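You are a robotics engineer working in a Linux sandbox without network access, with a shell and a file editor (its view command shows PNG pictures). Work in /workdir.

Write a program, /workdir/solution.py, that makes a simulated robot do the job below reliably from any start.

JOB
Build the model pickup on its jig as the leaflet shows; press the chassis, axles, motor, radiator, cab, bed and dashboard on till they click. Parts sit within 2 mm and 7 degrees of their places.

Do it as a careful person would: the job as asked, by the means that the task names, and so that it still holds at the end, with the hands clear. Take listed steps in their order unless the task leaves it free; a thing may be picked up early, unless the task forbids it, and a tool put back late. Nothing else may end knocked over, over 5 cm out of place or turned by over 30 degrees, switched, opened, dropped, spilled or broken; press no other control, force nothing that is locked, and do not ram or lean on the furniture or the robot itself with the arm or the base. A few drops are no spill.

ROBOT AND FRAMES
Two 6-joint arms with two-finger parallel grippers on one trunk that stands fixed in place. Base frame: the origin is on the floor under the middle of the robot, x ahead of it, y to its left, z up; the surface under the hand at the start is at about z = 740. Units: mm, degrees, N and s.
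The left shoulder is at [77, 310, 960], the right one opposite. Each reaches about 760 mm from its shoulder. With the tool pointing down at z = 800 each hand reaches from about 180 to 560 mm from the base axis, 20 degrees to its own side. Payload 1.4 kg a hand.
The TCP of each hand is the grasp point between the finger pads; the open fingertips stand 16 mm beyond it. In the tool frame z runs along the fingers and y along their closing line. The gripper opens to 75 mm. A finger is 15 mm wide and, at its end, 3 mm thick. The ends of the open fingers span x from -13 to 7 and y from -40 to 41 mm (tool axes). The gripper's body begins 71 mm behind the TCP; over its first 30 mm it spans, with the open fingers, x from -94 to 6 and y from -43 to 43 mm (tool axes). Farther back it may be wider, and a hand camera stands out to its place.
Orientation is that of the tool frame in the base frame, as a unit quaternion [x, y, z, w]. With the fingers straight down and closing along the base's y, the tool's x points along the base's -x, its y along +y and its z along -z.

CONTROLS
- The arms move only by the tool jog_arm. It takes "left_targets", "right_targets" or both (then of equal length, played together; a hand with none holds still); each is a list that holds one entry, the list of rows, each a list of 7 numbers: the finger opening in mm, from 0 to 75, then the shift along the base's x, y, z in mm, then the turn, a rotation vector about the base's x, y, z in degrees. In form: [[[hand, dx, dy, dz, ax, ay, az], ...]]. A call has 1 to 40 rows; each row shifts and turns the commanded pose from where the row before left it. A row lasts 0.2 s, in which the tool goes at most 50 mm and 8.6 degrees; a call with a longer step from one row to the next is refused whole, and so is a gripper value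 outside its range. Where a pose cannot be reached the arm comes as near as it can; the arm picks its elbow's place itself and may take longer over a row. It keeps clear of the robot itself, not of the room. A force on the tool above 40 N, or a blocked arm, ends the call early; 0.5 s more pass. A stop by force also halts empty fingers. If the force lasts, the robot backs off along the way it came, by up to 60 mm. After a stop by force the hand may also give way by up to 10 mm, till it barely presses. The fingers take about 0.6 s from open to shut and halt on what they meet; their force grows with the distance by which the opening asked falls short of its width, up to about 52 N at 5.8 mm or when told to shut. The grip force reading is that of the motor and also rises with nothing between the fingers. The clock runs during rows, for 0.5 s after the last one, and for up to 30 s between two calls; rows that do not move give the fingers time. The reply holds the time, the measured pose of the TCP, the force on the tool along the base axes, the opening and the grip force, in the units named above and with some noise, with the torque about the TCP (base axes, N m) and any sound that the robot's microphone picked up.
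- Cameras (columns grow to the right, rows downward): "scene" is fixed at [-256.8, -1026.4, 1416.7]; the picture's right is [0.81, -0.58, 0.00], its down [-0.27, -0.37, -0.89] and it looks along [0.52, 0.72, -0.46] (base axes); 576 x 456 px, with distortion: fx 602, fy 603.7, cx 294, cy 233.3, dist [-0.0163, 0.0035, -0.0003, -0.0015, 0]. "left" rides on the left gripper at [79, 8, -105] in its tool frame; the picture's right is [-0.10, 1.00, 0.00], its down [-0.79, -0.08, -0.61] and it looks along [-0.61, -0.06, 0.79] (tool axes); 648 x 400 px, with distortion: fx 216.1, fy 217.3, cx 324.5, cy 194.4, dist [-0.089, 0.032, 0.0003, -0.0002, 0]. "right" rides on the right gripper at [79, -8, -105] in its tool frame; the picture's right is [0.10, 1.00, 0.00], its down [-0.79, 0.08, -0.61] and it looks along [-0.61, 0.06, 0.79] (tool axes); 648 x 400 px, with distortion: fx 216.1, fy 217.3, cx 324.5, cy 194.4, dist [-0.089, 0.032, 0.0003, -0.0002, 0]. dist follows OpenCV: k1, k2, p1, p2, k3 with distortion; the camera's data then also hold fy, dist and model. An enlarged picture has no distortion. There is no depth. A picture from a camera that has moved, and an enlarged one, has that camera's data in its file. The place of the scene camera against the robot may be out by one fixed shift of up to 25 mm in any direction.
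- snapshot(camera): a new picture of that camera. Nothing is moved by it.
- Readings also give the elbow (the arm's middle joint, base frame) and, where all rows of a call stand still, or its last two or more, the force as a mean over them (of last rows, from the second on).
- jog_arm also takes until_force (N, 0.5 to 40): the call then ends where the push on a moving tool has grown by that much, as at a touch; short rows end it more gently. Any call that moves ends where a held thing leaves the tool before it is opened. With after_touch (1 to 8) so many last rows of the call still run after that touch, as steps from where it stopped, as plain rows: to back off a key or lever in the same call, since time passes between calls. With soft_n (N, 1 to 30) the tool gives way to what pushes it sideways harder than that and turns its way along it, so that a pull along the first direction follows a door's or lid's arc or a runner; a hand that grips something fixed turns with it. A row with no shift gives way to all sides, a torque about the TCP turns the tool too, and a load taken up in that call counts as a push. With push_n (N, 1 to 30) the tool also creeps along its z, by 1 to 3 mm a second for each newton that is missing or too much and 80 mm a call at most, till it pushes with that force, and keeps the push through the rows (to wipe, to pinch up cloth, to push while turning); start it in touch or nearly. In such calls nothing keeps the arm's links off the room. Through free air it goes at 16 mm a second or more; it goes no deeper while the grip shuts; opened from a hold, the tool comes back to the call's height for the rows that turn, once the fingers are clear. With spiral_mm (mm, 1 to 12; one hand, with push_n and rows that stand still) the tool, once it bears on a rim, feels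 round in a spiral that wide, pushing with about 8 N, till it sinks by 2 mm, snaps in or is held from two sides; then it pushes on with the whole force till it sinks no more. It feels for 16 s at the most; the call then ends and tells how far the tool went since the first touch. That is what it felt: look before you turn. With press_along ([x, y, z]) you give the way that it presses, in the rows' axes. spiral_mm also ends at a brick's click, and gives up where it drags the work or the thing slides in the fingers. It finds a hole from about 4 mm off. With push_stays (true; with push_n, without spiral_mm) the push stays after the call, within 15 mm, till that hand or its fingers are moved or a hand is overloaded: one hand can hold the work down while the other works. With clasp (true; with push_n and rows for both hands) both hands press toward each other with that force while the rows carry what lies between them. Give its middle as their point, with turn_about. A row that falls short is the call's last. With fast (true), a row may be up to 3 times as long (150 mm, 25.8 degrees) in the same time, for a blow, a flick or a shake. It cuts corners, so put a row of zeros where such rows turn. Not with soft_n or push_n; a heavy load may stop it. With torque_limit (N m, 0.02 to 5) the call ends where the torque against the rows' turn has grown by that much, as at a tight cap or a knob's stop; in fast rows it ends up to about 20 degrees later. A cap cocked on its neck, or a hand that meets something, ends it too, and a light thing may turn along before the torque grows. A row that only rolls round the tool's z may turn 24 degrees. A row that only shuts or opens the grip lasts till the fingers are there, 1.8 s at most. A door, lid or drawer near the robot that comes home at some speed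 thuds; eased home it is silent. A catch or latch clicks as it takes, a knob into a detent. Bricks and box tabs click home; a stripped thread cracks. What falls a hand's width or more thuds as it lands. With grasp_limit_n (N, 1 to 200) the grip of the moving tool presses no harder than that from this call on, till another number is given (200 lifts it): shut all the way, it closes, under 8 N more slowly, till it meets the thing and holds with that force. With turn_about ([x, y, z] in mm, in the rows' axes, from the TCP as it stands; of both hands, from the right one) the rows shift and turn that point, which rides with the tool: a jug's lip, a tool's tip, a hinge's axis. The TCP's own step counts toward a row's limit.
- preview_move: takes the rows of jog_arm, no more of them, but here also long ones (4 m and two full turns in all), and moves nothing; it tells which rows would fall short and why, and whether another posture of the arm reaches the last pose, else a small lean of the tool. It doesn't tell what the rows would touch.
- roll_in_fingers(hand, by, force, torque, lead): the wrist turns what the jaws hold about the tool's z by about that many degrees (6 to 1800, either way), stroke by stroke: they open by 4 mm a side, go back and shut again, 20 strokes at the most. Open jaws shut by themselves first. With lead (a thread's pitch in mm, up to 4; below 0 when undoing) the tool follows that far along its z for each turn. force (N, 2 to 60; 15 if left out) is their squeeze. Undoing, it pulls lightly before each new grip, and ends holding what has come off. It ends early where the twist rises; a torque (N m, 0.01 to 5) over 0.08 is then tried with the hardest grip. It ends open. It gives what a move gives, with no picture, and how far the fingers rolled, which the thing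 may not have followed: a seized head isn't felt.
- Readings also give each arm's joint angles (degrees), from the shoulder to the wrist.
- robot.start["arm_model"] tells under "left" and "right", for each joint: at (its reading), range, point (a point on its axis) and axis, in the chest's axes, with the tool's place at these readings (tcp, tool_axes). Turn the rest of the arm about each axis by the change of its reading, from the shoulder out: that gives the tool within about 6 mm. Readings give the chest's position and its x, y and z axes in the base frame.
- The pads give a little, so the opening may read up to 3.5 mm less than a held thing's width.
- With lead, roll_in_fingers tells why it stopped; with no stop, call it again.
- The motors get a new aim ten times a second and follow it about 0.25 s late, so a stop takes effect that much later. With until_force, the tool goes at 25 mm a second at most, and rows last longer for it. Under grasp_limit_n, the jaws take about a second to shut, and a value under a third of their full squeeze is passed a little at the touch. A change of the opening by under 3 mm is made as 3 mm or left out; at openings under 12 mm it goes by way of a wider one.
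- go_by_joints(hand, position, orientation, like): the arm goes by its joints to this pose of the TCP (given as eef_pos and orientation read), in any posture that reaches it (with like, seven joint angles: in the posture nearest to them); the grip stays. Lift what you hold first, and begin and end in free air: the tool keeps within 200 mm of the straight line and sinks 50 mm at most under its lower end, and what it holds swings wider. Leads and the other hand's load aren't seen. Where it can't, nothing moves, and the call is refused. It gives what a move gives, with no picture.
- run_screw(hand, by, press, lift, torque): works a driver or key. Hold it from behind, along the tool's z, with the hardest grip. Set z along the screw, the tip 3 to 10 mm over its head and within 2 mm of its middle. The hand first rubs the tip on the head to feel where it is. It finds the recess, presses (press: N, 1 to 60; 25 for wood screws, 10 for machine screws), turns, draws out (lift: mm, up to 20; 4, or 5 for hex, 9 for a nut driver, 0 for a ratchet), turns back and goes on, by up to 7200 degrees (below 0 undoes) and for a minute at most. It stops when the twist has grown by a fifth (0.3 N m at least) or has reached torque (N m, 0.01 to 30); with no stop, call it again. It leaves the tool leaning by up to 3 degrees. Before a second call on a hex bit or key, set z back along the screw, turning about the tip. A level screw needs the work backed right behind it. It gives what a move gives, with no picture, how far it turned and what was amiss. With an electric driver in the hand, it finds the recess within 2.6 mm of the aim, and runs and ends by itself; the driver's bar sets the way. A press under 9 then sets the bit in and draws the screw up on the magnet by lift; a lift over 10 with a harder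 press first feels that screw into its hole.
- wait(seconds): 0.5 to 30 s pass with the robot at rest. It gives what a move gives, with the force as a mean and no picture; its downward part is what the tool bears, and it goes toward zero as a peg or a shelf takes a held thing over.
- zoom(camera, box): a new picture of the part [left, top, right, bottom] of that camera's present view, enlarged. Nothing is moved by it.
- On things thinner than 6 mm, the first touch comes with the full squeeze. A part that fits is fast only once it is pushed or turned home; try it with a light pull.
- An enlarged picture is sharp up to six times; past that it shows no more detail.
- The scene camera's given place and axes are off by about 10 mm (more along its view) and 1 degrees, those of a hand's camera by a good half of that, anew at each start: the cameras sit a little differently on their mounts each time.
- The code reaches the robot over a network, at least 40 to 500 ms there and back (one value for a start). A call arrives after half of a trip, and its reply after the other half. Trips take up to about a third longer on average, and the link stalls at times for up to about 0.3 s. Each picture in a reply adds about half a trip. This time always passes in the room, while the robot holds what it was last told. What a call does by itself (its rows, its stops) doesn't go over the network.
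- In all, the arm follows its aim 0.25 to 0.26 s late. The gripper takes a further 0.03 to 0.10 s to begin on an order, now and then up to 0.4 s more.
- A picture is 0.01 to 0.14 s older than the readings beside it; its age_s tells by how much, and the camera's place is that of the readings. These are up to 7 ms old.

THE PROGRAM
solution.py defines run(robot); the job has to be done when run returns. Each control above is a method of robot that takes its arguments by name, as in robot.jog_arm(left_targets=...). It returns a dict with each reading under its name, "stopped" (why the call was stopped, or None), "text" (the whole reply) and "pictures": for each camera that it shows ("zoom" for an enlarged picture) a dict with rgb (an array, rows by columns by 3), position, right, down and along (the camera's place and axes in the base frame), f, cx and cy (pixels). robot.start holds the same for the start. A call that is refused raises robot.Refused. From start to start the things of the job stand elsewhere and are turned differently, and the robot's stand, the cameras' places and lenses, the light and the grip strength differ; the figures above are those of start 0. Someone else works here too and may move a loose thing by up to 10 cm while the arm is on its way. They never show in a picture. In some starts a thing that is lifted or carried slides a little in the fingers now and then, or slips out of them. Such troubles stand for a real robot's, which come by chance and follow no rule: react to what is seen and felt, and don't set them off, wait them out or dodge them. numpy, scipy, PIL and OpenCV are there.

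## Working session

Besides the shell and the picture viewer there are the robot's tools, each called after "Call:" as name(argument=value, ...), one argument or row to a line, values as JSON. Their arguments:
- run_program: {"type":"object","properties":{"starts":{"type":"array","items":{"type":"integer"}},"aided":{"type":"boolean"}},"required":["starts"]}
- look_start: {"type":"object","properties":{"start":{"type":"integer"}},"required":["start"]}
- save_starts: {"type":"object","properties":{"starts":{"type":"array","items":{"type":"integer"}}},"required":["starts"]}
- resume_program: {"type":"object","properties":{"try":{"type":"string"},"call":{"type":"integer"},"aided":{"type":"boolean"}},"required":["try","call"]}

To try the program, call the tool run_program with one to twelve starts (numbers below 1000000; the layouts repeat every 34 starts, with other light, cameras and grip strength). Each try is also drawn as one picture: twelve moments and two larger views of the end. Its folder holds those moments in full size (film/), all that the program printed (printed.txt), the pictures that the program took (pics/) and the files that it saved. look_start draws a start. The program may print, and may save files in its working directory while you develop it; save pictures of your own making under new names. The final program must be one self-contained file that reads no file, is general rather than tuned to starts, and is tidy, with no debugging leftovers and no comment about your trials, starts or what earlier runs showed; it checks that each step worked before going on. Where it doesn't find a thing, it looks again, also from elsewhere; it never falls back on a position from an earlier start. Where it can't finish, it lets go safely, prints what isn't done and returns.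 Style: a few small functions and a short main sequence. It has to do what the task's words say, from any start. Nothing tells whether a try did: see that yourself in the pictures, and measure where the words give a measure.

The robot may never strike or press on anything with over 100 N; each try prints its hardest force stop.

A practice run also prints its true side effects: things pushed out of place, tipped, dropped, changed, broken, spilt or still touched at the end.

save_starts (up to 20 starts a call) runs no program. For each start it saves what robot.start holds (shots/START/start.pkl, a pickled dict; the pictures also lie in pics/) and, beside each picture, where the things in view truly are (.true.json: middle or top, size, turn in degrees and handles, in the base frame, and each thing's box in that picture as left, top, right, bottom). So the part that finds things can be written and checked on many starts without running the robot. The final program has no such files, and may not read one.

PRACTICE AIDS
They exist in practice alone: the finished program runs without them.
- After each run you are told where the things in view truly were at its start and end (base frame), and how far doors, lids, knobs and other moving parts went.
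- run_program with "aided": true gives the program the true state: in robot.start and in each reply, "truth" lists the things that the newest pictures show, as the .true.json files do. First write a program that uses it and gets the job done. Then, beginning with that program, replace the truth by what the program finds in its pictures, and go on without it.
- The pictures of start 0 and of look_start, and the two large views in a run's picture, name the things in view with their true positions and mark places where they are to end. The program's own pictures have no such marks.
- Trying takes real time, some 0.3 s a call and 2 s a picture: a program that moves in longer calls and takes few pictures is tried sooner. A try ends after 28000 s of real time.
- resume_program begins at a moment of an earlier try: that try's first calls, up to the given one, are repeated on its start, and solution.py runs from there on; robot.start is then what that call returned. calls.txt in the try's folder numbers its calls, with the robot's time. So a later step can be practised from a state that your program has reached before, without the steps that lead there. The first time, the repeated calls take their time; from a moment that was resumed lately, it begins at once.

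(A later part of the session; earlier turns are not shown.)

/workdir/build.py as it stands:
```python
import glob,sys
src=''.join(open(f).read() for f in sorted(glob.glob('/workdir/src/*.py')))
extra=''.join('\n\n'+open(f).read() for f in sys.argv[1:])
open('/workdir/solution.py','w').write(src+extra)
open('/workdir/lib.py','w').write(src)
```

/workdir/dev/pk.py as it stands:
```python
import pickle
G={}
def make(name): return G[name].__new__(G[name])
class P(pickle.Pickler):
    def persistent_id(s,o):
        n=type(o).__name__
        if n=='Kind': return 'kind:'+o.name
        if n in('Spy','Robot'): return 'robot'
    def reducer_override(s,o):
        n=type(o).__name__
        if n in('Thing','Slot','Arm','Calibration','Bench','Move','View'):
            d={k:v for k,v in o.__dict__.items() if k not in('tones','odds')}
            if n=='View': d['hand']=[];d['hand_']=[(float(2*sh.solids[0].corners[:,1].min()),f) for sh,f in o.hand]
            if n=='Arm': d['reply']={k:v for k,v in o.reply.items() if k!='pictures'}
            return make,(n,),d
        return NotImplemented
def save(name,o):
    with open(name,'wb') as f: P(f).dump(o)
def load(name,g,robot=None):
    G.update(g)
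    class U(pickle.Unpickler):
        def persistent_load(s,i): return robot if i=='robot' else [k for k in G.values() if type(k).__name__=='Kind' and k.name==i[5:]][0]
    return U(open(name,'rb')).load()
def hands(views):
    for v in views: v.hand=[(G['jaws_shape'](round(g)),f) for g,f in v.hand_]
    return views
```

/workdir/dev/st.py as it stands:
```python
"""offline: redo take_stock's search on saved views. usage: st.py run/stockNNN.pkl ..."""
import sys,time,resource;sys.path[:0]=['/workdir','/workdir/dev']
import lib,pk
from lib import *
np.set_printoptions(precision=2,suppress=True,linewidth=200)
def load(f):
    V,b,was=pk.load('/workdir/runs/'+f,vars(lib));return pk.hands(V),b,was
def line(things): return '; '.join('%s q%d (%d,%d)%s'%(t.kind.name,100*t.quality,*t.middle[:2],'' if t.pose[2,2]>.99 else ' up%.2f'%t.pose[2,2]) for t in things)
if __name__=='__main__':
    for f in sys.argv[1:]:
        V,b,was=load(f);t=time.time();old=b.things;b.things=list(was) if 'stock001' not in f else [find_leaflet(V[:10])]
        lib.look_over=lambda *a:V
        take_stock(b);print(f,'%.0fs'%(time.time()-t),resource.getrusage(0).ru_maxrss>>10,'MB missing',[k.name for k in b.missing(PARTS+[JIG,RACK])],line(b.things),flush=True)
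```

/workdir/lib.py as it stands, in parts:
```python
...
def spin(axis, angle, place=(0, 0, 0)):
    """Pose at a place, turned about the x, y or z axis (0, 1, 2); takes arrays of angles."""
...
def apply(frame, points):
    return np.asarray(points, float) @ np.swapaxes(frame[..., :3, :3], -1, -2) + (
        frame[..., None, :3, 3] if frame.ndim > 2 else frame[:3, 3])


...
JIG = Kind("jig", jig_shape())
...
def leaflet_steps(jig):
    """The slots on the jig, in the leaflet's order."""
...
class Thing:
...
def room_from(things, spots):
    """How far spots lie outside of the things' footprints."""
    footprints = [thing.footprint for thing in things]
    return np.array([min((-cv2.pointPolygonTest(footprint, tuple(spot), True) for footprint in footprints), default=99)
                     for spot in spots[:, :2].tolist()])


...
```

```bash
cd /workdir; cat src/05_arm.py src/01_geometry.py; cat dev/h.py
```

```text
# ---------------------------------------------------------------- the arms

CAMERA_MOUNT = {1: pose((79.1, -7.9, -104.6), turn((-30.57, -27.72, 81.05))),
                -1: pose((79.1, 7.9, -104.6), turn((-28.45, -31.36, 91.71)))}
OPEN = 75
STIFFNESS, FLEX = 1000 * np.array([80, 80, 80, 10, 10, 10]), 0.22


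class Mishap(Exception):
    """Something did not go as planned."""


def turning(axes, levers):
    """The steps, as columns, of points at the ends of levers that turn by a degree about axes."""
    return np.swapaxes(np.concatenate([np.radians(np.cross(axes, levers)), axes + 0 * levers], -1), -1, -2)


class Calibration:
    """Maps an arm's readings to true poses in the world, learnt from the camera's sights of the grid.

    Its values: the shoulder's pose (6), the joints' zeros (6), their give under gravity (6), their
    backlash (6) and the camera's seat on its mount (6). The joints make up for the shift that their
    zeros give the TCP in the home posture.
    """
    USUAL = np.r_[np.zeros(12), 0, 0.05, 0, 0.45, 0.4, 0, -0.13, 0, 0, 0, -0.04, 0, np.zeros(6)]
    DOUBT = np.r_[200, 200, 6, 1, 1, 1, 1, 1, 1, 3, 2, 2, 1e-3, 0.06, 0.06, 0.2, 0.5, 1e-3,
                  0.03, 0.01, 0.01, 0.01, 0.02, 0.02, 5, 5, 5, 0.6, 0.6, 0.6]
    SCATTER = np.diag([0.4, 0.4, 0.25, 0.06, 0.06, 0.07]) ** 2
    HOME = np.array([0, 6, 100, 74, 90, 0])

    def __init__(self, side):
        self.side, self.values, self.sights = side, self.USUAL.copy(), []
        self.spread, home = np.diag(self.DOUBT ** 2), links(side, self.HOME)
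        self.making_up = -self.jacobian(home, home[-1][:3, 3]) * np.c_[[1, 1, 1, 0, 0, 0]]
        self.update_frames()

    def update_frames(self):
        self.base = moved(pose(shoulder(self.side) - (260, 0, MAT_HEIGHT)), self.values[:6]) @ pose(-shoulder(self.side))
        self.zeros, self.backlash = self.values[6:12], self.values[18:24]
        self.shift, self.mount = self.making_up[:3] @ self.zeros, moved(CAMERA_MOUNT[self.side], self.values[24:])

    def jacobian(self, frames, point):
        """The step of a point of the hand for a degree of each joint."""
        axes = np.stack([frame[..., :3, k] * (self.side if k != 1 else 1) for frame, k in zip(frames, (2, 1, 1, 1, 0, 2))], -2)
        return turning(axes, point[..., None, :] - np.stack([frame[..., :3, 3] for frame in frames[:6]], -2))

    def effects(self, q, slack):
        """How the zeros, the give and the backlash turn the joints away from their readings."""
        frames, loads = links(self.side, np.maximum(q, (-np.inf, -np.inf, 25, -np.inf, -np.inf, -np.inf))), 0
        for link, middle, weight in ((1, (0, 0, 132), 12), (2, (-50, 0, 130), 10), (3, (0, 0, 50), 4), (5, (0, 0, 70), 10)):
            rise = self.jacobian(frames, (frames[link] @ (*middle, 1))[..., :3])[..., 2, :]
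            loads = loads - np.degrees(rise) * weight / 1000 * (np.arange(6) <= link)
        zeros = np.eye(6) + np.linalg.solve(self.jacobian(frames, frames[-1][..., :3, 3]) + 1e-6 * np.eye(6), self.making_up)
        return np.concatenate([zeros, np.eye(6) * loads[..., None], np.eye(6) * (slack + 0 * q)[..., None]], -1)

    def tool(self, q, slack):
        return self.base @ links(self.side, q + self.effects(q, slack) @ self.values[6:24])[-1]

    def linear(self, q, effects):
        """Camera poses for the readings, and how they change with the values."""
        frames = [self.base @ frame for frame in links(self.side, q + effects @ self.values[6:24])]
        camera = frames[-1] @ self.mount
        base, seat = np.tile(np.eye(6), (2, len(q), 1, 1))
        base[:, :, 3:] = turning(np.eye(3), camera[:, None, :3, 3] - apply(self.base, shoulder(self.side)))
        seat[:, :3, :3] = seat[:, 3:, 3:] = frames[-1][:, :3, :3]
        return camera, np.concatenate([base, self.jacobian(frames, camera[:, :3, 3]) @ effects, seat], 2)

    def doubt(self, q, slack):
        """Covariance of the camera's pose as told by a reading."""
        jacobian = self.linear(q[None], self.effects(q, slack)[None])[1][0]
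        return jacobian @ self.spread @ jacobian.T + self.SCATTER

    def learn(self, q, slack, camera, spread):
        self.sights.append((q, self.effects(q, slack), camera, np.linalg.inv(spread + self.SCATTER)))
        q, effects, seen, weight = map(np.array, zip(*self.sights))
        for _ in range(3 if len(q) < 20 else 1):
            told, jacobian = self.linear(q, effects)
            error = step_to(told, seen)[..., None]
            surprise = (np.swapaxes(error, 1, 2) @ weight @ error) if len(q) > 8 else 0
            weighted = np.swapaxes(jacobian, 1, 2) @ (weight / np.sqrt(1 + surprise / 20))
            self.spread = np.linalg.inv((weighted @ jacobian).sum(0) + np.diag(self.DOUBT ** -2))
            self.values += self.spread @ ((weighted @ error).sum(0)[:, 0] - (self.values - self.USUAL) / self.DOUBT ** 2)
            self.update_frames()


class Arm:
    """One arm, moved to poses of the world."""

    def __init__(self, robot, name):
        self.robot, self.name, self.side = robot, name, 1 if name == "right" else -1
        self.q, self.slack, self.clicks, self.mat = None, np.zeros(6), 0, np.log([90, 80, 120], dtype=np.float32)
        self.forget()
        self.note(robot.start)
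        self.camera_as_told = apply(inv(self.reading), robot.start["pictures"][name]["position"])
        self.aim, self.adrift, self.opening = self.reading, True, OPEN
        self.load, self.load_in_view, self.load_gap = None, None, 0

    def forget(self):
        """Begins its calibration anew."""
        self.calibration, self.last_sight = Calibration(self.side), (np.zeros(6), np.zeros(6))

    def call(self, control, **arguments):
        """Works a control of the robot and takes note of what it heard and read."""
        reply = getattr(self.robot, control)(**arguments)
        self.clicks += sum(line.startswith("heard") and "snap" in line for line in reply["text"].splitlines())
        if self.name + "_eef_pos" in reply:
            self.note(reply)
        return reply

    def note(self, reply):
        self.reading = pose(reply[self.name + "_eef_pos"], Rotation.from_quat(reply[self.name + "_orientation"]).as_matrix())
        q = joints_for(self.side, self.reading)
        if self.q is not None:
            self.slack = np.clip(self.slack + (q - self.q) / 0.14, -1, 1)
        self.q, self.gap, self.reply = q, reply[self.name + "_finger_gap"], reply
        self.force = np.array(reply.get(self.name + "_mean force", reply[self.name + "_ft_force"]))

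    def remainder(self, q):
        """What the calibration left unexplained in the last sight; it holds only near that posture."""
        seen_at, step = self.last_sight
        return step * np.exp(-norm(q - seen_at) ** 2 / 25 ** 2)

    @property
    def tool(self):
        return moved(self.calibration.tool(self.q, self.slack), self.remainder(self.q))

    @property
    def held(self):
        """The load's pose in the tool's frame. It is kept in the camera's, in which it was seen."""
        return self.calibration.mount @ self.load_in_view

    def hold(self, load, held):
        self.load, self.load_in_view, self.load_gap = load, inv(self.calibration.mount) @ held, self.gap

    def release(self):
        """Gives up the load where it is."""
        self.load.pose, self.load = self.tool @ self.held, None

    def rough_joints(self, tools):
        return joints_for(self.side, moved(inv(self.calibration.base) @ tools, -self.calibration.shift)) - self.calibration.zeros

    def joints(self, tools):
        """The joint readings at which the tool has these poses, backlash left aside."""
        q = rough = self.rough_joints(tools)
        for _ in range(3):
            q = q + (rough - self.rough_joints(self.calibration.tool(q, 0))).clip(-4, 4)
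        return q

    def exact_joints(self, tool):
        q = self.joints(moved(tool, -self.remainder(self.rough_joints(tool))))
        way = q - (self.q + self.calibration.backlash * self.slack)
        return q - self.calibration.backlash * np.where(abs(way) > 0.03, np.sign(way), self.slack)

    def margin(self, tools):
        """How far the joints, as read and as they truly stand, are from their stops in these poses."""
        read, true = self.rough_joints(tools), joints_for(self.side, inv(self.calibration.base) @ tools)
        return np.min([joint_margin(read), joint_margin(true), read[..., 2] - STRETCHED - norm(self.calibration.shift)], 0)

    def shapes(self):
        """The hand and its load, each with its pose in the tool's frame."""
        return [(hand_shape(round(max(self.gap, self.opening))), pose())] + ([(self.load.kind.shape, self.held)] if self.load else [])

    def raised(self, q, height, inward):
        """The posture with the hand and its load at least at a height, and drawn toward the shoulder."""
        tool = self.calibration.tool(q, 0)
        way = unit((apply(self.calibration.base, shoulder(self.side)) - tool[:3, 3]) * (1, 1, 0))
        lowest = min(apply(tool @ held, shape.outline)[:, 2].min() for shape, held in self.shapes())
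        step = inward * way + Z * max(0, height - lowest)
        return self.joints(moved(tool, step)) if step.any() else q

    def play(self, aims, **options):
        """Runs through commanded poses of the base frame; tells whether the arm kept up with them."""
        for first in range(0, len(aims), 40):
            path = np.array([self.aim, *aims[first:first + 40]])
            rows = np.c_[np.full(len(path) - 1, self.opening), step_to(path[:-1], path[1:])]
            reply = self.call("jog_arm", **{self.name + "_targets": [rows.round(4).tolist()]}, **options)
            stopped = reply["stopped"] or "short" in reply["text"] or options
            self.aim, self.adrift = (self.reading, True) if stopped else (path[-1], self.adrift)
            if self.load and self.gap < max(self.load_gap - 5, self.load_gap / 2):
                name = self.load.kind.name
                self.release()
                raise Mishap(f"the {name} slipped out of the fingers")
            if stopped:
                return False
        return True

    def anchor(self):
        """After a stop the commanded pose is known only roughly; this sets it anew. Needs free air."""
        if self.adrift:
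            try:
                reply = self.call("go_by_joints", hand=self.name, position=self.aim[:3, 3].tolist(), like=self.reply[self.name + "_joint angles"],
                                  orientation=Rotation.from_matrix(self.aim[:3, :3]).as_quat().tolist())
            except self.robot.Refused:
                return
            self.adrift = bool(reply["stopped"])

    def through(self, postures, rest=1, stride=40, **options):
        """Moves by the joints through the postures, in rows of at most the stride."""
        aims, start = [], joints_for(self.side, self.aim)
        for goal in postures:
            count = 1
            while True:
                path = links(self.side, np.linspace(start, goal, count + 1))[-1]
                steps = step_to(path[:-1], path[1:])
                need = max(norm(steps[:, :3], axis=1).max() / stride, norm(steps[:, 3:], axis=1).max() / 8.3)
                if need <= 1:
                    break
                count = max(count + 1, int(count * need))
            aims, start = aims + list(path[1:]), goal
        return self.play(aims + aims[-1:] * rest, **options)

    def straight(self, goal, stride=15, **options):
        """Moves in a straight line to a pose."""
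        start = self.tool
        step = step_to(start, goal)
        count = int(norm(step[:3]) / 30) + 1
        between = [self.joints(moved(start, step * k / count)) for k in range(1, count)]
        return self.through(between + [self.exact_joints(goal)], stride=stride, **options)

    @property
    def lead(self):
        """How far the joints' aim is ahead of them, which is what their friction takes."""
        return joints_for(self.side, self.aim) - self.q

    def creep(self, goal, way, across, along):
        """Goes on against the way to a pose nearby; while it misses by more than so much across and along
        the way, it backs up and comes again. Tells whether it got near."""
        run_up = self.joints(moved(goal, 10 * way)) - self.joints(goal)
        for gain, shares in ((1, (0.2, 0)), *[(0.6, (1, 0.6, 0.3, 0))] * 5):
            aim = joints_for(self.side, self.aim) + gain * (self.exact_joints(goal) - self.q)
            self.through([aim + share * run_up for share in shares], stride=6)
            miss = step_to(self.tool, goal)[:3]
            if norm(miss) > 7 or norm(np.cross(miss, way)) < across and abs(miss @ way) < along:
                break
        return norm(miss) < 4

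    def pushing(self, q, force, point):
        """The aim at which the soft joints, held up in a posture, push with a force at a point."""
        frames = [self.calibration.base @ frame for frame in links(self.side, q)]
        torque = np.degrees(force @ self.calibration.jacobian(frames, point - self.calibration.base[:3, :3] @ self.calibration.shift)[:3])
        return q + np.degrees(torque / STIFFNESS)

    def grip(self, opening):
        self.opening = opening
        self.play([self.aim])

    def look(self):
        """A wide picture. The grid in it corrects the camera's pose and teaches the calibration."""
        for _ in range(3):
            picture = self.call("snapshot", camera=self.name)["pictures"][self.name]
            if norm(apply(self.reading, self.camera_as_told) - picture["position"]) < 0.9:
                break
            self.call("wait", seconds=0.5)
        view = View(picture, self.tool @ self.calibration.mount)
        doubt = np.sqrt(np.diag(self.calibration.doubt(self.q, self.slack)))
        fit = camera_from_grid(view, (2 * doubt[2], 2 * doubt[3:].max()))
        view.hand = [(jaws_shape(round(self.gap)), self.tool)]
        view.mat = self.mat = mat_colour(view.rgb, self.mat)
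        if fit is None:
            return view
        told, view.camera = view.camera, fit[0]
        shift = cells_off(view) if doubt[:2].max() > 3.5 else np.zeros(2)
        view.camera = told if shift is None else moved(view.camera, -np.r_[shift, 0])
        if shift is None or (abs(step_to(told, view.camera)) > 6 * np.hypot(doubt, np.sqrt(np.diag(fit[1])))).any():
            view.camera = told
            return view
        self.calibration.learn(self.q, self.slack, view.camera, fit[1])
        tool = self.calibration.tool(self.q, self.slack)
        told, scatter = tool @ self.calibration.mount, 4 * Calibration.SCATTER
        view.camera = moved(told, scatter @ np.linalg.solve(scatter + fit[1], step_to(told, view.camera)))
        self.last_sight = self.q, step_to(tool, view.camera @ inv(self.calibration.mount))
        view.sure, view.hand = True, [(jaws_shape(round(self.gap)), self.tool)]
        return view

    def enlarge(self, view, pixels):
        """An enlarged picture that holds some pixels of the wide view that was just taken."""
        pixels = np.clip(pixels, 0, view.size)
        low, high = pixels.min(0), pixels.max(0)
        half = view.size / 2 * np.clip(((high - low) / view.size).max(), 1 / 6, 1)
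        middle = np.clip((low + high) / 2, half, view.size - half)
        box = np.r_[middle - half, middle + half].round().astype(int).tolist()
        close = View(self.call("zoom", camera=self.name, box=box)["pictures"]["zoom"], view.camera)
        close.sure, close.hand, close.mat = view.sure, view.hand, view.mat
        return close
"""Builds the model pickup on its jig.

The world frame is that of the cutting mat: the origin lies in the middle of its near edge, x points
away from the robot, y to the left, z up from its top. The mat's grid tells where a hand's camera
truly is, and shape models of the parts, fitted to the edges in the pictures, tell where the parts are.
Lengths are in mm, angles in degrees.
"""
import itertools
from dataclasses import dataclass, field
from functools import cached_property, lru_cache

import cv2
import numpy as np
from scipy.optimize import milp
from scipy.spatial import ConvexHull, cKDTree
from scipy.spatial.transform import Rotation

cv2.setNumThreads(1)
norm = np.linalg.norm
X, Y, Z = np.eye(3)


# ---------------------------------------------------------------- poses

def turn(vector):
    """Rotation matrix of a rotation vector."""
    return Rotation.from_rotvec(np.radians(vector).reshape(-1, 3)).as_matrix().reshape(*np.shape(vector), 3)


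def turn_of(matrix):
    """Rotation vector of a rotation matrix or of a pose."""
    return np.degrees(Rotation.from_matrix(matrix[..., :3, :3]).as_rotvec())


def pose(place=(0, 0, 0), rotation=np.eye(3)):
    place, rotation = np.asarray(place, float), np.asarray(rotation)
    out = np.zeros(np.broadcast_shapes(place.shape[:-1], rotation.shape[:-2]) + (4, 4))
    out[..., :3, :3], out[..., :3, 3], out[..., 3, 3] = rotation, place, 1
    return out


def spin(axis, angle, place=(0, 0, 0)):
    """Pose at a place, turned about the x, y or z axis (0, 1, 2); takes arrays of angles."""
    angle = np.radians(angle)
    out = np.zeros(np.shape(angle) + (3, 3))
    i, j = (axis + 1) % 3, (axis + 2) % 3
    out[..., axis, axis] = 1
    out[..., i, i] = out[..., j, j] = np.cos(angle)
    out[..., j, i], out[..., i, j] = np.sin(angle), -np.sin(angle)
    return pose(place, out)


def inv(frame):
    back = np.swapaxes(frame[..., :3, :3], -1, -2)
    return pose(-(back @ frame[..., :3, 3:])[..., 0], back)


def apply(frame, points):
    return np.asarray(points, float) @ np.swapaxes(frame[..., :3, :3], -1, -2) + (
        frame[..., None, :3, 3] if frame.ndim > 2 else frame[:3, 3])


def moved(frame, step):
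    """The pose shifted by step[:3] and turned about its own origin by step[3:], in the outer axes."""
    step = np.asarray(step, float)
    rotation = frame[..., :3, :3] if step.shape[-1] == 3 else turn(step[..., 3:]) @ frame[..., :3, :3]
    return pose(frame[..., :3, 3] + step[..., :3], rotation)


def step_to(start, goal):
    """The step that moves one pose to another."""
    rotation = goal[..., :3, :3] @ np.swapaxes(start[..., :3, :3], -1, -2)
    return np.concatenate([goal[..., :3, 3] - start[..., :3, 3], turn_of(rotation)], -1)


def unit(vector):
    return vector / np.maximum(norm(vector, axis=-1, keepdims=True), 1e-9)


def tool_down(place, yaw=0, lean=0, sideways=0):
    """Tool pose with the fingers down; a positive lean swings them ahead, away from the camera."""
    return spin(2, yaw, place) @ spin(1, -np.asarray(lean)) @ spin(0, sideways) @ spin(1, 180)


# ---------------------------------------------------------------- arm kinematics (side: 1 right, -1 left)

JOINT_LOW = np.array([-148, -88, 2, -88, 2, -118.0])
JOINT_HIGH = np.array([173, 118, 175, 88, 178, 118.0])
STRETCHED = 22
TCP_FROM_WRIST = np.array([44.2, 0, 166.2])


def shoulder(side):
    return np.array([60, -300 * side, 960.1])


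def links(side, q):
    """Frames of the six joints and of the tool in the robot's base frame."""
    q = np.moveaxis(np.asarray(q, float), -1, 0)
    steps = [spin(2, side * q[0], shoulder(side)), spin(1, q[1], (20, 0, 0)), spin(1, q[2], (0, 0, 264)),
             spin(1, q[3], (-60, 0, 245)), spin(0, side * (q[4] - 90), (0, 0, 74)), spin(2, side * q[5]),
             pose(TCP_FROM_WRIST)]
    return list(itertools.accumulate(steps, np.matmul))


def joints_for(side, tool):
    """Joint angles for tool poses in the base frame; beyond its reach the elbow is at its stop."""
    wrist = tool[..., :3, 3] - tool[..., :3, :3] @ TCP_FROM_WRIST - shoulder(side)
    heading = np.arctan2(wrist[..., 1], wrist[..., 0])
    local = spin(2, -np.degrees(heading)) @ tool
    x, z = local[..., :3, 0], local[..., :3, 2]
    pitch = np.arctan2(z[..., 0], z[..., 2]) % (2 * np.pi)
    out = np.hypot(wrist[..., 0], wrist[..., 1]) - 20 - 74 * np.sin(pitch)
    up = wrist[..., 2] - 74 * np.cos(pitch)
    upper, fore, crank = 264.0, np.hypot(60, 245), np.arctan2(60, 245)
    cosine = (out ** 2 + up ** 2 - upper ** 2 - fore ** 2) / (2 * upper * fore)
    bend = np.where(cosine < 1, np.arccos(np.clip(cosine, -1, 1)), -crank)
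    lift = np.arctan2(out, up) - np.arctan2(fore * np.sin(bend), upper + fore * np.cos(bend))
    level = np.stack([np.cos(pitch), 0 * pitch, -np.sin(pitch)], -1)
    roll = np.arctan2((x * np.cross(z, level)).sum(-1), (x * level).sum(-1))
    return np.degrees(np.stack([side * heading, lift, bend + crank, pitch - lift - bend - crank,
                                np.pi / 2 - side * np.arcsin(np.clip(z[..., 1], -1, 1)), side * roll], -1))


def joint_margin(q):
    """How far the joints are from their stops and the arm from being stretched out."""
    return np.minimum(np.minimum(q - JOINT_LOW, JOINT_HIGH - q).min(-1), q[..., 2] - STRETCHED)
import sys,time,json,traceback,os
sys.path.insert(0,'/workdir/dev')
import pk
np.set_printoptions(precision=1,suppress=True,linewidth=250)
ARG=json.load(open('/workdir/dev/arg.json'))
def LOG(*a):
    with open('log.txt','a') as f: print(*a,file=f)
def odd(r): return [l for l in r['text'].splitlines() if not l.startswith(('left_','right_','clock','chest','left joints','right joints','stops so far'))]
class Spy:
    def __init__(s,robot): s.r=robot;s.start=robot.start;s.Refused=robot.Refused;s.n=0;s.clock=0
    def __getattr__(s,k):
        f=getattr(s.r,k)
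        def g(*a,**kw):
            s.n+=1
            try: r=f(*a,**kw)
            except s.Refused as e: LOG('  !! refused',s.n,k,str(e)[:200]);raise
            s.clock=r.get('clock',s.clock)
            o=[l for l in odd(r) if k not in('snapshot','zoom') or 'heard' in l]
            if o and o!=['heard: snap']: LOG('  !!',s.n,k,sys._getframe(4).f_code.co_name,' | '.join(o)[:330])
            return r
        return g
def overlay(view,things,gamma=0.75,col=(0,255,0)):
    im=(255*(view.rgb[...,::-1]/255)**gamma).astype(np.uint8).copy()
    for k,(shape,frame) in enumerate(things):
        e=shape.seen_edges(apply(inv(frame),view.camera[:3,3]));P=apply(frame,e[:,:3])
        ok=in_sight(view,P,[t for j,t in enumerate(things) if j!=k]);T=e[:,4:7]@frame[:3,:3].T*e[:,3:4]*0.22
        for a,b in zip(view.pixels(P-T)[ok],view.pixels(P+T)[ok]):
            cv2.line(im,tuple((a*16).round().astype(int).tolist()),tuple((b*16).round().astype(int).tolist()),col,1,cv2.LINE_AA,4)
    return np.ascontiguousarray(im[::-1,::-1])
SHOTS=[0]
def show(tag,views,things,text='',keep=None):
    os.makedirs('o',exist_ok=True);name='%03d_%s'%(SHOTS[0],tag.replace(' ','_'));SHOTS[0]+=1
    for k,view in enumerate(views):
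        im=overlay(view,things)
        for c,w in(((0,0,0),3),((0,255,255),1)): cv2.putText(im,name+' '+text,(3,14),0,.5,c,w)
        cv2.imwrite('o/%s_%d.jpg'%(name,k),im)
    pk.save('o/'+name+'.pkl',(views,[f for _,f in things],keep));return SHOTS[0]-1
def kind_of(shape): return ([k for k in [JIG,RACK,LEAFLET]+PARTS if k.shape is shape]+[JIG])[0]
def describe(T): return '%d/%d'%(round(np.degrees(np.arctan2(-T[1,0],-T[0,0]))),round(np.degrees(np.arccos(-T[2,2].clip(-1,1)))))
def wrap(name,owner=None):
    def deco(f):
        old=getattr(owner,name) if owner else globals()[name]
        def new(*a,**k): return f(old,*a,**k)
        setattr(owner,name,new) if owner else globals().__setitem__(name,new)
    return deco
LAST={}
def caller(skip=('new','_','fit_here','fit_truck','<genexpr>','<listcomp>')):
    f=sys._getframe(1)
    while f.f_code.co_name in skip: f=f.f_back
    return f.f_code.co_name
@wrap('fit')
def _(old,shape,guess,views,spread,around=()):
    r=old(shape,guess,views,spread,around);who=caller()
    if who=='see_load' and spread[:3,:3].trace()>30 and not r[2]>LAST['q']+.06: return r
    LAST['q']=r[2]
    if who!='examine':
        d=step_to(guess@pose(shape.middle),r[0]@pose(shape.middle));t='q%.2f %s'%(r[2],d.round(1))+(' at slot %s'%step_to(LAST['slot'].place,r[0]@LAST['slot'].on_jig)[:2] if who=='see_truck' else '')
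        n=show(who+'_'+kind_of(shape).name,views,[(shape,r[0])],t,(guess,spread,[(kind_of(s),f) for s,f in around]));LOG('    fit',n,who,t,'' if views[0].sure else 'UNSURE')
    return r
@wrap('look_closely')
def _(old,*a): LAST['close']=old(*a);return LAST['close']
@wrap('look_over')
def _(old,*a): LAST['over']=old(*a);return LAST['over']
@wrap('inspect')
def _(old,bench,part,*a):
    was=part.pose;t=time.time();r=old(bench,part,*a);V=LAST['close']
    n=show('inspect_'+part.kind.name,V[len(V)//2:],[(part.kind.shape,part.pose)],'q%.2f'%part.quality,(V,bench.things,bench.things.index(part),was))
    LOG('  inspect',n,part.kind.name,r,'q%.2f'%part.quality,part.middle,'up%.2f'%part.pose[2,2],step_to(was,part.pose).round(1),'%d views %.0fs'%(len(V)//2,time.time()-t),'' if all(v.sure for v in V) else 'UNSURE');return r
def stock(old,bench,*a):
    t=time.time();was=list(bench.things);old(bench,*a);SHOTS[0]+=1;pk.save('stock%03d.pkl'%SHOTS[0],(LAST.pop('over'),bench,was))
    LOG('  stock',SHOTS[0],old.__name__,'%.0fs'%(time.time()-t),'missing',[k.name for k in bench.missing(PARTS)],'clutter',len(bench.clutter),'; '.join('%s q%d (%d,%d)%s'%(t.kind.name,100*t.quality,*t.middle[:2],'' if t.pose[2,2]>.99 else ' up%.2f'%t.pose[2,2]) for t in bench.things if t not in was))
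wrap('take_stock')(stock);wrap('look_around')(stock)
@wrap('find_leaflet')
def _(old,views):
    t=old(views);pk.save('bearings.pkl',views);LOG('  bearings',len(views),'views; leaflet',t and (t.pose[:3,3],turn_of(t.pose),round(t.quality,2)));return t
@wrap('plan')
def _(old,bench,part,*a):
    t=time.time();m=old(bench,part,*a)
    LOG('  plan',part.kind.name,'NONE' if m is None else '%s w%.1f o%s %s>%s %s m%.0f,%.0f'%(m.arm.name,m.width,[round(o-m.width) for o in m.openings],describe(m.source@m.grip),describe(m.target@m.grip),'last' if m.last else 'regrip %s'%m.target[:2,3],m.arm.margin(m.source@m.grip),m.arm.margin(m.target@m.grip)),'%.1fs'%(time.time()-t));return m
@wrap('creep',Arm)
def _(old,a,goal,way,*tol):
    n=a.robot.n;r=old(a,goal,way,*tol);LOG('    creep',caller(),a.robot.n-n,step_to(goal,a.tool)[:3],r)
    if not r or a.robot.n-n>5: LOG('\n'.join(RING[-2-(a.robot.n-n):]))
    return r
@wrap('aim',Push)
def _(old,p,depth,force=0,*a,**k):
    old(p,depth,force,*a,**k);LAST.setdefault('push',[]).append('F%d:%.1f/%.0f%s(%.1f,%.1f)'%(force,p.height,p.arm.force@p.slot.way,'*'*p.slot.clicked,*np.delete(p.off,abs(p.slot.way).argmax())))
    if ARG.get('peek') and p.arm.load: peek(p.arm,p.slot)
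def peek(a,slot):
    v=a.look();b=LAST['b'];L=a.load;L.pose=a.tool@a.held;c=a.enlarge(v,v.pixels(apply(slot.place,40*np.array([X,Y,-X,-Y]))))
    n=show('peek',[c],[(L.kind.shape,L.pose)]+[(t.kind.shape,t.pose) for t in b.truck],str(step_to(slot.place,L.pose)[:3]));LOG('      peek',n,step_to(slot.place,L.pose)[:3],'lead',a.lead.round(2))
@wrap('ease',Push)
def _(old,p): old(p);LOG('    push',caller(),p.arm.robot.n,' '.join(LAST.pop('push')))
@wrap('pick')
def _(old,b,m): old(b,m);LOG('    picked',m.arm.robot.n,'gap',m.arm.gap,'held',step_to(pose(),m.arm.held@m.grip))
@wrap('advance')
def _(old,b,slot):
    LAST['slot']=slot;LAST['b']=b;a=b.arms[0];pk.save('s%04d.pkl'%a.robot.n,(b,LAST['slots'],a.robot.n,SHOTS[0]))
    try: return old(b,slot)
    except Mishap as e:
        LOG('  MISHAP',a.robot.n,e,[f.name for f in traceback.extract_tb(e.__traceback__) if f.name not in('_','new')][1:]);LAST['bad']=LAST.get('bad',0)+1
        if LAST['bad']>ARG.get('bad',5): LOG('GIVE UP');raise SystemExit
        raise
@wrap('fill')
def _(old,b,slot):
    a=b.arms[0];k=LAST['slots'].index(slot)
    if k>ARG.get('last',99): raise Mishap('dev stop')
    if not slot.clicked: LOG('STEP',k,slot.kind.name,'call',a.robot.n,'clock %.0f real %.0f'%(a.robot.clock,time.time()-LAST['t']))
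    return old(b,slot)
@wrap('leaflet_steps')
def _(old,jig): LAST['slots']=old(jig);LOG('jig',jig.pose[:3,3],turn_of(jig.pose));return LAST['slots']
@wrap('run')
def _(old,robot):
    robot=Spy(robot);LAST['t']=time.time()
    if not ARG.get('state'): old(robot)
    else:
        b,slots,robot.n,SHOTS[0]=pk.load('/workdir/runs/'+ARG['state'],globals(),robot);LAST['slots']=slots
        exec(ARG.get('do',''),globals(),dict(b=b,slots=slots))
        try: print(all(fill(b,s) for s in slots if not s.part or s is [t for t in slots if t.part][-1]) and ARG.get('final') and [fill(b,s) for s in slots])
        except Mishap as e: print(e)
    import resource;LOG('END call',robot.n,'clock %.0f real %.0f cpu %.0f MB %.0f'%(robot.clock,time.time()-LAST['t'],time.process_time(),resource.getrusage(0).ru_maxrss/1024))
RING=[]
@wrap('play',Arm)
def _(old,a,aims,**o):
    t=a.robot.clock;r=old(a,aims,**o);RING.append('      %d %s rows %d dt %.1f aim %s lead %s off %s F %s'%(a.robot.n,caller(('new','_','through','straight')),len(aims),a.robot.clock-t,joints_for(a.side,a.aim).round(1),np.array2string(a.lead,precision=2),step_to(a.aim,a.reading)[:3],a.force));del RING[:-9];return r
```

```bash
cd /workdir; cat dev/ed.py; cat dev/pall.py; cat dev/pk.py; python - <<'E'
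import json,glob
d=json.load(open(sorted(glob.glob('shots/0/*scene*.true.json')+glob.glob('shots/0/pics/*scene*.true.json'))[0]))
print(type(d), str(d)[:900])
E
```

```text
def edit(p,*pairs):
    p='/workdir/'+p;s=open(p).read()
    for a,b in pairs:
        if isinstance(a,tuple):
            i=s.index(a[0]);j=s.index(a[1],i) if a[1] else len(s);s=s[:i]+b+s[j:]
        else:
            assert s.count(a)==1,(p,a,s.count(a));s=s.replace(a,b)
    open(p,'w').write(s)
"""plans for all kinds in all rests: pall.py RUN/sNNNN [kind..]"""
import sys,glob;sys.path[:0]=['/workdir','/workdir/dev']
from st import *
b,slots,*_=pk.load('runs/%s.pkl'%sys.argv[1],vars(lib));b.things=[t for t in b.things if t.kind not in PARTS];b.failed_moves=[]
old=lib.checked_route;L={}
def cr(*a): L['r']=old(*a);return L['r']
lib.checked_route=cr
def d(T): return '%d'%round(np.degrees(np.arctan2(-T[2,0],-T[2,2])))+('s%d'%np.degrees(np.arcsin(T[2,1])) if abs(T[2,1])>.15 else '')
done=set()
for s in slots:
    k=s.kind
    if k not in done and (len(sys.argv)<3 or k.name in sys.argv[2:]):
        done.add(k);out=[];t=time.time()
        for rest,st in k.rests:
            p=Thing(k,spin(2,40,(60,-150,0))@rest);m=plan(b,p,s);c,R=L['r']
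            out.append('%s st%d: '%(str(rest[2,:3].round(1)+0).replace(' ',''),st)+('NONE' if m is None else '%d '%c+','.join('w%d %s>%s'%(x[0].widths[x[3]],d(x[0].tools[x[1],x[3]]),d(y[0].tools[y[1],y[3]])) for x,y in zip(R[::2],R[1::2]))))
        print(k.name,'%.0fs'%(time.time()-t),' | '.join(out),flush=True)
    b.things.append(Thing(k,s.place,1,True))
import pickle
G={}
def make(name): return G[name].__new__(G[name])
class P(pickle.Pickler):
    def persistent_id(s,o):
        n=type(o).__name__
        if n=='Kind': return 'kind:'+o.name
        if n in('Spy','Robot'): return 'robot'
    def reducer_override(s,o):
        n=type(o).__name__
        if n in('Thing','Slot','Arm','Calibration','Bench','Move','View'):
            d={k:v for k,v in o.__dict__.items() if k not in('tones','odds')}
            if n=='View': d['hand']=[];d['hand_']=[(float(2*sh.solids[0].corners[:,1].min()),f) for sh,f in o.hand]
            if n=='Arm': d['reply']={k:v for k,v in o.reply.items() if k!='pictures'}
            return make,(n,),d
        return NotImplemented
def save(name,o):
    with open(name,'wb') as f: P(f).dump(o)
def load(name,g,robot=None):
    G.update(g)
    class U(pickle.Unpickler):
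        def persistent_load(s,i): return robot if i=='robot' else [k for k in G.values() if type(k).__name__=='Kind' and k.name==i[5:]][0]
    return U(open(name,'rb')).load()
def hands(views):
    for v in views: v.hand=[(G['jaws_shape'](round(g)),f) for g,f in v.hand_]
    return views
<class 'dict'> {'time_s': 0.0, 'things': [{'name': 'chrome truck bumper', 'centre': [252.0, 267.0, 754.0], 'size': [15.0, 66.0, 16.0], 'yaw': 123.0, 'tilt': 0, 'foot_top_z': [746.0, 762.0], 'box': [144, 213, 157, 225]}, {'name': 'whitewall wheel', 'centre': [384.0, 211.0, 773.0], 'size': [46.0, 46.0, 16.0], 'yaw': -90.0, 'tilt': 90, 'foot_top_z': [749.0, 797.0], 'box': [205, 199, 214, 217]}, {'name': 'whitewall wheel', 'centre': [430.0, 211.0, 773.0], 'size': [46.0, 46.0, 16.0], 'yaw': -90.0, 'tilt': 90, 'foot_top_z': [749.0, 797.0], 'box': [216, 194, 230, 212]}, {'name': 'chrome truck bumper', 'centre': [351.0, 58.0, 754.0], 'size': [15.0, 66.0, 16.0], 'yaw': -95.0, 'tilt': 0, 'foot_top_z': [746.0, 762.0], 'box': [214, 236, 241, 250]}, {'name': 'whitewall wheel', 'centre': [476.0, 211.0, 773.0], 'size': [46.0, 46.0, 16.0], 'yaw': -90.0, 'tilt': 90, 'foot_top_z': [749.0, 797.0], 'box': [232, 189, 245, 
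```

```bash
cd /workdir; cat src/04_parts.py; sed -n 1,192p src/03_shapes.py | grep -n "def \|class " 
```

```text
# ---------------------------------------------------------------- the kit (x ahead, y left, z up from the foot)

def jig_shape():
    return Shape(box((-99.6, 99.6), (-34.8, 34.8), (0, 10), BLUE), box((33.5, 56.9), (-19.8, 19.8), (10, 32.1), BLUE),
                 box((-56.9, -33.2), (-19.8, 19.8), (10, 32.1), BLUE), pegs(32.1, GREY, (45.2, 0, 2.8), (-44.8, 0, 2.1)),
                 prism([(74, 13), (74, -13), (94.2, 0)], 2, (10, 10.15), WHITE))


def chassis_shape():
    bars = [(-93.8, -81), (-63.2, -28.4), (2, 13.7), (29.4, 65), (74.4, 103.8)]
    studs = [(x, side * y, 2.4) for x, y in ((117, 12), (-117, 12), (98.1, 16), (-88, 16)) for side in (1, -1)]
    keys = [(81.1, 10, 2.9), (81.1, -10, 2), (59, 0, 2.9), (35, 0, 2), (7.9, 0, 2.9), (-34.1, 0, 2), (-56.5, 0, 2.9), (-102, 0, 2)]
    return Shape(prism(rounded((-123, -97.8), (-21.8, 21.8), (3, 0)), 2, (0, 10), BLACK),
                 prism(rounded((110.3, 123), (-21.8, 21.8), (0, 3)), 2, (0, 10), BLACK),
                 *(box((-97.8, 110.3), ys, (0, 10), BLACK) for ys in ((-21.8, -14.2), (14.2, 21.8))),
                 *(box(xs, (-14.2, 14.2), (0, 10), BLACK) for xs in bars), pegs(10, BLACK, *studs, *keys),
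                 prism([(88, 8), (88, -8), (103.7, 0)], 2, (10, 10.15), WHITE))


def axle_shape():
    return Shape(box((-5.9, 5.9), (-33.7, 33.7), (0, 9.8), GREY),
                 *(lathe((0, 0, 5.2), way, [(33.7, 3), (48.1, 3), (50.1, 1.7)], CHROME) for way in (Y, -Y)))


def wheel_shape():
    tyre = [(-8, 19.5), (-6.6, 22), (-4.1, 23), (4.1, 23), (6.6, 22), (8, 19.5)]
    return Shape(lathe((0, 0, 0), Y, tyre, BLACK, 32), lathe((0, 0, 0), Y, [(-8.1, 18.5), (8.1, 18.5)], WHITE, 32),
                 lathe((0, 0, 0), Y, [(-8.2, 14.1), (8.2, 14.1)], CHROME, 32))


def motor_shape():
    block = mirrored((11.8, 8.9), (17.1, 15), (17.1, 24.1), (5.9, 27.2))
    covers = [cushion((-18.9, 18.9), (-4.2, 4.2), (0, 3.7), 1.2, spin(0, -side * 26, (0, side * 12.5, 25.5)), CHROME) for side in (1, -1)]
    pipes = [tube([(x, side * 16, 20.5), (x - 0.3, side * 18.5, 18.9), (x - 0.6, side * 19.8, 16.5), (x - 3.2, side * 20.1, 8.2)], 1.8, CHROME)
             for x in np.arange(-1.5, 2) * 9 + 1.7 for side in (1, -1)]
    return Shape(box((-21.8, 21.8), (-11.6, 11.6), (0, 8.9), YELLOW), prism(block, 0, (-20.8, 20.8), YELLOW), *covers, *pipes,
                 lathe((0, 0, 0), Z, [(32.3, 10), (36.4, 10), (38, 1)], CHROME, 24))


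def radiator_shape():
    shell = mirrored((17.8, 8.2), (17.8, 30.9), (16.1, 35.3), (10.1, 38.5), (4, 40.3), (0, 40.8))
    grille = mirrored((14.6, 9.8), (14.6, 30.5), (13.1, 33.5), (6.5, 35.9), (0, 37.3))
    lamps = [lathe((0, side * 22.5, 27), X, profile, colour, 16) for side in (1, -1)
             for profile, colour in (([(-2.9, 2), (2, 4.5), (6.9, 5)], CHROME), ([(6.9, 4.3), (7.1, 4.3)], WOOD))]
    return Shape(box((-6.7, 6.7), (-17.7, 17.7), (0, 8.2), CHROME), prism(shell, 0, (-4.5, 4.6), CHROME), *lamps,
                 prism(grille, 0, (4.6, 4.75), BLACK))


def cab_shape():
    return Shape(prism(rounded((14.8, 32.9), (-30, 30), (0, 4)), 2, (0, 28), RED),
                 prism(rounded((-32.9, -30.2), (-30, 30), (2.9, 0)), 2, (0, 28), RED),
                 *(box((-30.2, 14.8), ys, (0, 28), RED) for ys in ((-30, -26.9), (26.9, 30))),
                 *(box((-30.2, 14.8), (-26.9, 26.9), zs, colour) for zs, colour in (((0, 8), RED), ((8, 9.2), BLACK))),
                 pegs(28, RED, (24, 18, 2.8), (24, -18, 2)),
                 pegs(9.2, RED, *((x, y, r) for x, r in ((-9.6, 2.2), (-20.6, 1.7)) for y in (13.5, -13.5))))


def seat_shape():
    return Shape(cushion((-11.9, 11.9), (-11, 11), (0, 12.5), 1.5, pose(), TAN),
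                 cushion((-3.4, 3.4), (-11, 11), (0, 24.1), 2.2, spin(1, -5.5, (-8.3, 0, 11)), TAN))


def dashboard_shape():
    rim = [(0, 7 * np.cos(a), 7 * np.sin(a)) for a in np.radians(np.arange(0, 361, 22.5))]
    return Shape(prism(rounded((-8.8, 8.8), (-28.6, 28.6), 2.2), 2, (0, 10), RED), pegs(10, RED, (0.2, 18, 1.9), (0.2, -18, 2)),
                 tube(apply(spin(1, 14.8, (-15.5, 13, 9)), rim), 1.1, BLACK), tube([(-8.8, 13, 5), (-15.5, 13, 9)], 1.2, BLACK))


def windshield_shape():
    return Shape(box((-5.8, 5.8), (-26.6, 26.6), (0, 7.6), CHROME), tube(arch(24.8, 7.6, 29.6, 3.8), 1.5, CHROME),
                 box((-0.5, 0.5), (-23.5, 23.5), (7.6, 27.5), GLASS))


def bed_shape():
    return Shape(prism(rounded((27, 29.9), (-28, 28), (0, 2)), 2, (0, 26), RED),
                 prism(rounded((-29.9, -27), (-28, 28), (2, 0)), 2, (0, 26), RED),
                 *(box((-27, 27), ys, (11, 26), RED) for ys in ((-28, -25), (25, 28))),
                 box((-27, -16), (-28, 28), (0, 11), RED), box((-2, 27), (-28, 28), (0, 11), RED),
                 box((-27, 27), (-25, 25), (11, 16.2), WOOD),
                 pegs(16.2, RED, *((x, side * y, 2.4) for x, y in ((18, 15), (-11, 10)) for side in (1, -1))))


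def tank_shape():
    return Shape(box((-8.5, 8.5), (-15.9, 15.9), (0, 7.5), BLACK),
                 lathe((0, 0, 17.5), Y, [(-19, 7), (-16.6, 10.3), (16.6, 10.3), (19, 7)], WHITE, 24),
                 *(lathe((0, y, 17.5), Y, [(-1.2, 10.6), (1.2, 10.6)], BLACK, 24) for y in (-10, 10)),
                 lathe((0, 0, 0), Z, [(27, 2.4), (30.1, 2.4)], CHROME))


def roll_bar_shape():
    return Shape(box((-6.5, 6.5), (-22.6, 22.6), (0, 8), CHROME), tube(arch(20, 8, 43.2, 8.8), 2.7, CHROME),
                 *(lathe((0, y, 0), Z, [(8, 2.8), (12, 2.8)], CHROME) for y in (-20, 20)))


def bumper_shape():
    return Shape(prism(rounded((-5.8, 5.8), (-33, 33), 5), 2, (0, 11.4), CHROME),
                 *(lathe((6.5, y, 0), Z, [(1.4, 1), (2, 2.4), (15.2, 2.4), (16.4, 1)], CHROME) for y in (-20, 20)))


def rack_shape():
    return Shape(box((-87.1, 87.1), (-23.8, 23.8), (0, 12.2), WOOD))


def leaflet_shape():
    return Shape([Solid(apply(spin(1, 30), box((0, 3), (-210, 210), (6, 307), WHITE)[0].corners), WHITE)])


@lru_cache(None)
def jaws_shape(gap):
    """The jaws in the tool's frame. A finger's sections are: z, its back in x, and its inner and outer face in y."""
    sections = [(16, -7, 0, 2.8), (-13, -32, 0, 8), (-34, -57, 1.8, 17), (-50, -93, 3, 25), (-72, -96, 3, 26)]
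    fingers = [Solid([(x, side * (gap / 2 + y), z) for z, back, *ys in pair for x in (back, 6) for y in ys], BLACK)
               for side in (1, -1) for pair in zip(sections, sections[1:])]
    return Shape(fingers, box((-98, 8), (-47, 47), (-92, -62), BLACK))


@lru_cache(None)
def hand_shape(gap):
    """The jaws with their motor, the wrist, and the camera on its rod."""
    return Shape(jaws_shape(gap).solids, box((-89, -10), (-33, 33), (-168, -92), BLACK),
                 lathe((-44, 0, 0), Z, [(-215, 50), (-168, 50)], BLACK, 8), box((-10, 75), (-16, 16), (-131, -119), BLACK),
                 prism([(90, -108), (104, -126), (84, -143), (70, -122)], 1, (-30, 30), BLACK))
5:class Solid:
8:    def __init__(self, corners, colour):
15:    def depth(self, points):
19:    def edges(self, spacing):
34:    def skin(self, spacing, rng):
43:    def blocks(self, points, rays):
52:class Shape:
55:    def __init__(self, *groups):
63:    def depth(self, points, reach, solids=None):
72:    def edges(self):
89:    def skin(self):
97:    def cloud(self):
102:    def outline(self):
106:    def hides(self, points, eye):
118:    def seen_edges(self, eye, every=1):
126:    def seen_paint(self, eye, up, every):
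138:def box(xs, ys, zs, colour):
142:def prism(outline, axis, ends, colour):
147:def mirrored(*corners):
152:def rounded(xs, ys, radii):
158:def cushion(xs, ys, zs, radius, frame, colour):
165:def ring(middle, axis, radius, sides):
171:def lathe(place, axis, profile, colour, sides=12):
176:def tube(path, radius, colour):
183:def arch(half_width, foot, top, bend):
190:def pegs(height, colour, *places):
```

```bash
cd /workdir; export OMP_NUM_THREADS=1 OPENBLAS_NUM_THREADS=1; python build.py >/dev/null; cat > dev/near.py <<'E'
import sys,glob,json;sys.path[:0]=['/workdir','/workdir/dev']
from lib import *
def truth(s):
    T={}
    for f in glob.glob('shots/%d/**/*.true.json'%s,recursive=True):
        for t in json.load(open(f))['things']: T[(t['name'],tuple(t['centre']))]=t
    return list(T.values())
if __name__=='__main__':
  for s in range(20):
    T=truth(s);jig=[t for t in T if 'jig' in t['name']]
    if not jig: print(s,'no jig');continue
    j=jig[0];out=[]
    best=None
    J=Thing(JIG,spin(2,j['yaw']+180,(*j['centre'][:2],0)))
    ghosts=[Thing(sl.kind,sl.place) for sl in leaflet_steps(J)]
    for t in T:
        if any(w in t['name'] for w in('jig','mat','leaflet','rack','wheel','table')): continue
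        sx,sy,_=t['size'];P=apply(spin(2,t['yaw'],(*t['centre'][:2],0)),np.array([(a*sx/2,b*sy/2,0) for a in np.linspace(-1,1,5) for b in np.linspace(-1,1,5)]))
        d=room_from(ghosts,P).min()
        if d<35: out.append('%s %d'%(t['name'].split()[-1],d))
        if t['tilt']>4: out.append('[%s tilt%d z%d]'%(t['name'].split()[-1],t['tilt'],t['foot_top_z'][0]))
    print(s,len(T),'jig yaw',j['yaw'],'; '.join(out))
E
python dev/near.py
```

```text
0 no jig
1 no jig
2 no jig
3 no jig
4 no jig
5 no jig
6 no jig
7 no jig
8 no jig
9 no jig
10 no jig
11 no jig
12 no jig
13 no jig
14 no jig
15 no jig
16 no jig
17 no jig
18 no jig
19 no jig
```

```bash
cd /workdir; export OMP_NUM_THREADS=1 OPENBLAS_NUM_THREADS=1; ls shots | head -3; ls shots/0 shots/0/pics 2>/dev/null| head -20; python - <<'E'
import sys;sys.path[:0]=['/workdir','/workdir/dev']
from near import *
print(sorted({t['name'] for t in truth(0)}))
E
```

```text
0
1
10
shots/0:
pics
start.pkl

shots/0/pics:
000_left.json
000_left.png
000_left.true.json
000_right.json
000_right.png
000_right.true.json
000_scene.json
000_scene.png
000_scene.true.json
['black chassis', 'chrome radiator shell', 'chrome roll bar', 'chrome truck bumper', 'chrome windshield', 'gray axle', 'tan bucket seat', 'white fuel tank', 'whitewall wheel', 'yellow truck motor']
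```

```bash
cd /workdir; export OMP_NUM_THREADS=1 OPENBLAS_NUM_THREADS=1; grep -h "^jig" runs/040*/log.txt; python - <<'E'
import sys;sys.path[:0]=['/workdir','/workdir/dev']
from near import *
for s in range(20):
    T=truth(s);W=np.array([t['centre'] for t in T if 'wheel' in t['name']])
    if len(W)<4: print(s,len(T),'wheels',len(W));continue
    off=W.mean(0)[:2]-(216,300);out=[]
    J=Thing(JIG,spin(2,90,(215,0,0)))
    ghosts=[Thing(sl.kind,sl.place) for sl in leaflet_steps(J)]
    for t in T:
        if any(w in t['name'] for w in('jig','mat','leaflet','rack','wheel','table')): continue
        c=np.array(t['centre'][:2])-off
        sx,sy,_=t['size'];P=apply(spin(2,t['yaw'],(*c,0)),np.array([(a*sx/2,b*sy/2,0) for a in np.linspace(-1,1,5) for b in np.linspace(-1,1,5)]))
        d=room_from(ghosts,P).min();n=t['name'].split()[-1]
        if d<35: out.append('%s %d'%(n,d))
        if t['tilt']>4: out.append('[%s tilt%d (%d,%d) z%d]'%(n,t['tilt'],*c,t['foot_top_z'][0]))
    print(s,len(T),off.round(),'; '.join(out))
E
```

```text
jig [215.7   0.3   0. ] [-0. -0. 90.]
jig [215.3   0.4   0. ] [-0.  0. 90.]
jig [215.1   0.1   0. ] [-0.  -0.  90.1]
jig [215.6   0.2   0. ] [-0.  0. 90.]
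jig [215.3  -0.1   0. ] [-0. -0. 90.]
jig [215.6   0.2   0. ] [ 0.  0. 90.]
0 16 [237. -89.] bumper 26; [seat tilt16 (-12,-153) z740]; [tank tilt22 (103,-379) z739]; axle 13; [shell tilt93 (11,21) z743]
1 16 [287. -39.] [bumper tilt9 (305,370) z740]; [shell tilt93 (12,148) z743]
2 16 [337.  11.] [bumper tilt7 (194,380) z740]; chassis 25; [motor tilt14 (-5,40) z740]; shell -10; [shell tilt90 (216,121) z746]
3 16 [287. -89.] seat 7; axle 13; [shell tilt90 (103,102) z746]
4 16 [287. -89.] [bumper tilt90 (-23,211) z740]; bumper 17; [shell tilt90 (78,183) z746]
5 16 [287. -89.] seat 26; chassis 3; axle 10; [shell tilt90 (83,194) z746]
6 16 [237.  61.] seat 14; seat 28; windshield 23; axle 26; [shell tilt83 (-9,18) z738]
7 16 [337. -39.] [bumper tilt20 (-12,276) z739]; seat 19; [windshield tilt109 (-28,-143) z733]; axle 27; [shell tilt90 (97,167) z746]
8 16 [287.  11.] bumper 4; [seat tilt88 (-27,-62) z739]; seat 25; axle 23; [shell tilt90 (30,170) z746]
9 16 [187. -89.] chassis 28; [shell tilt90 (13,209) z746]
10 16 [237. -89.] [bumper tilt6 (137,381) z740]; seat 32; seat 16; axle 34; motor 0; shell 26; [shell tilt90 (305,-42) z746]
11 16 [237.  11.] seat 28; axle 20; axle -3; [shell tilt90 (27,17) z746]
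12 16 [237. -39.] [bumper tilt11 (69,365) z740]; [seat tilt21 (-6,-27) z740]; seat 3; axle 23; shell 29; [shell tilt90 (129,-47) z746]
13 16 [287.  11.] seat 13; seat 22; axle 34; axle 23; [shell tilt90 (73,220) z746]
14 16 [187.  61.] seat 8; [shell tilt90 (34,174) z746]
15 16 [187.  11.] [bumper tilt7 (290,377) z740]; seat 1; axle 34; [shell tilt90 (19,241) z746]
16 16 [187.  11.] motor 9; shell 5; [shell tilt90 (279,47) z746]
17 16 [187. -39.] bumper 29; axle 34; motor 15; shell -6; [shell tilt90 (188,145) z746]
18 16 [ 287. -139.] [bumper tilt21 (134,363) z740]; axle 14; axle 29; [shell tilt90 (69,156) z746]
19 16 [237. -39.] [bumper tilt7 (110,380) z740]; [tank tilt11 (83,-377) z739]; axle 6; [shell tilt90 (13,83) z746]
```

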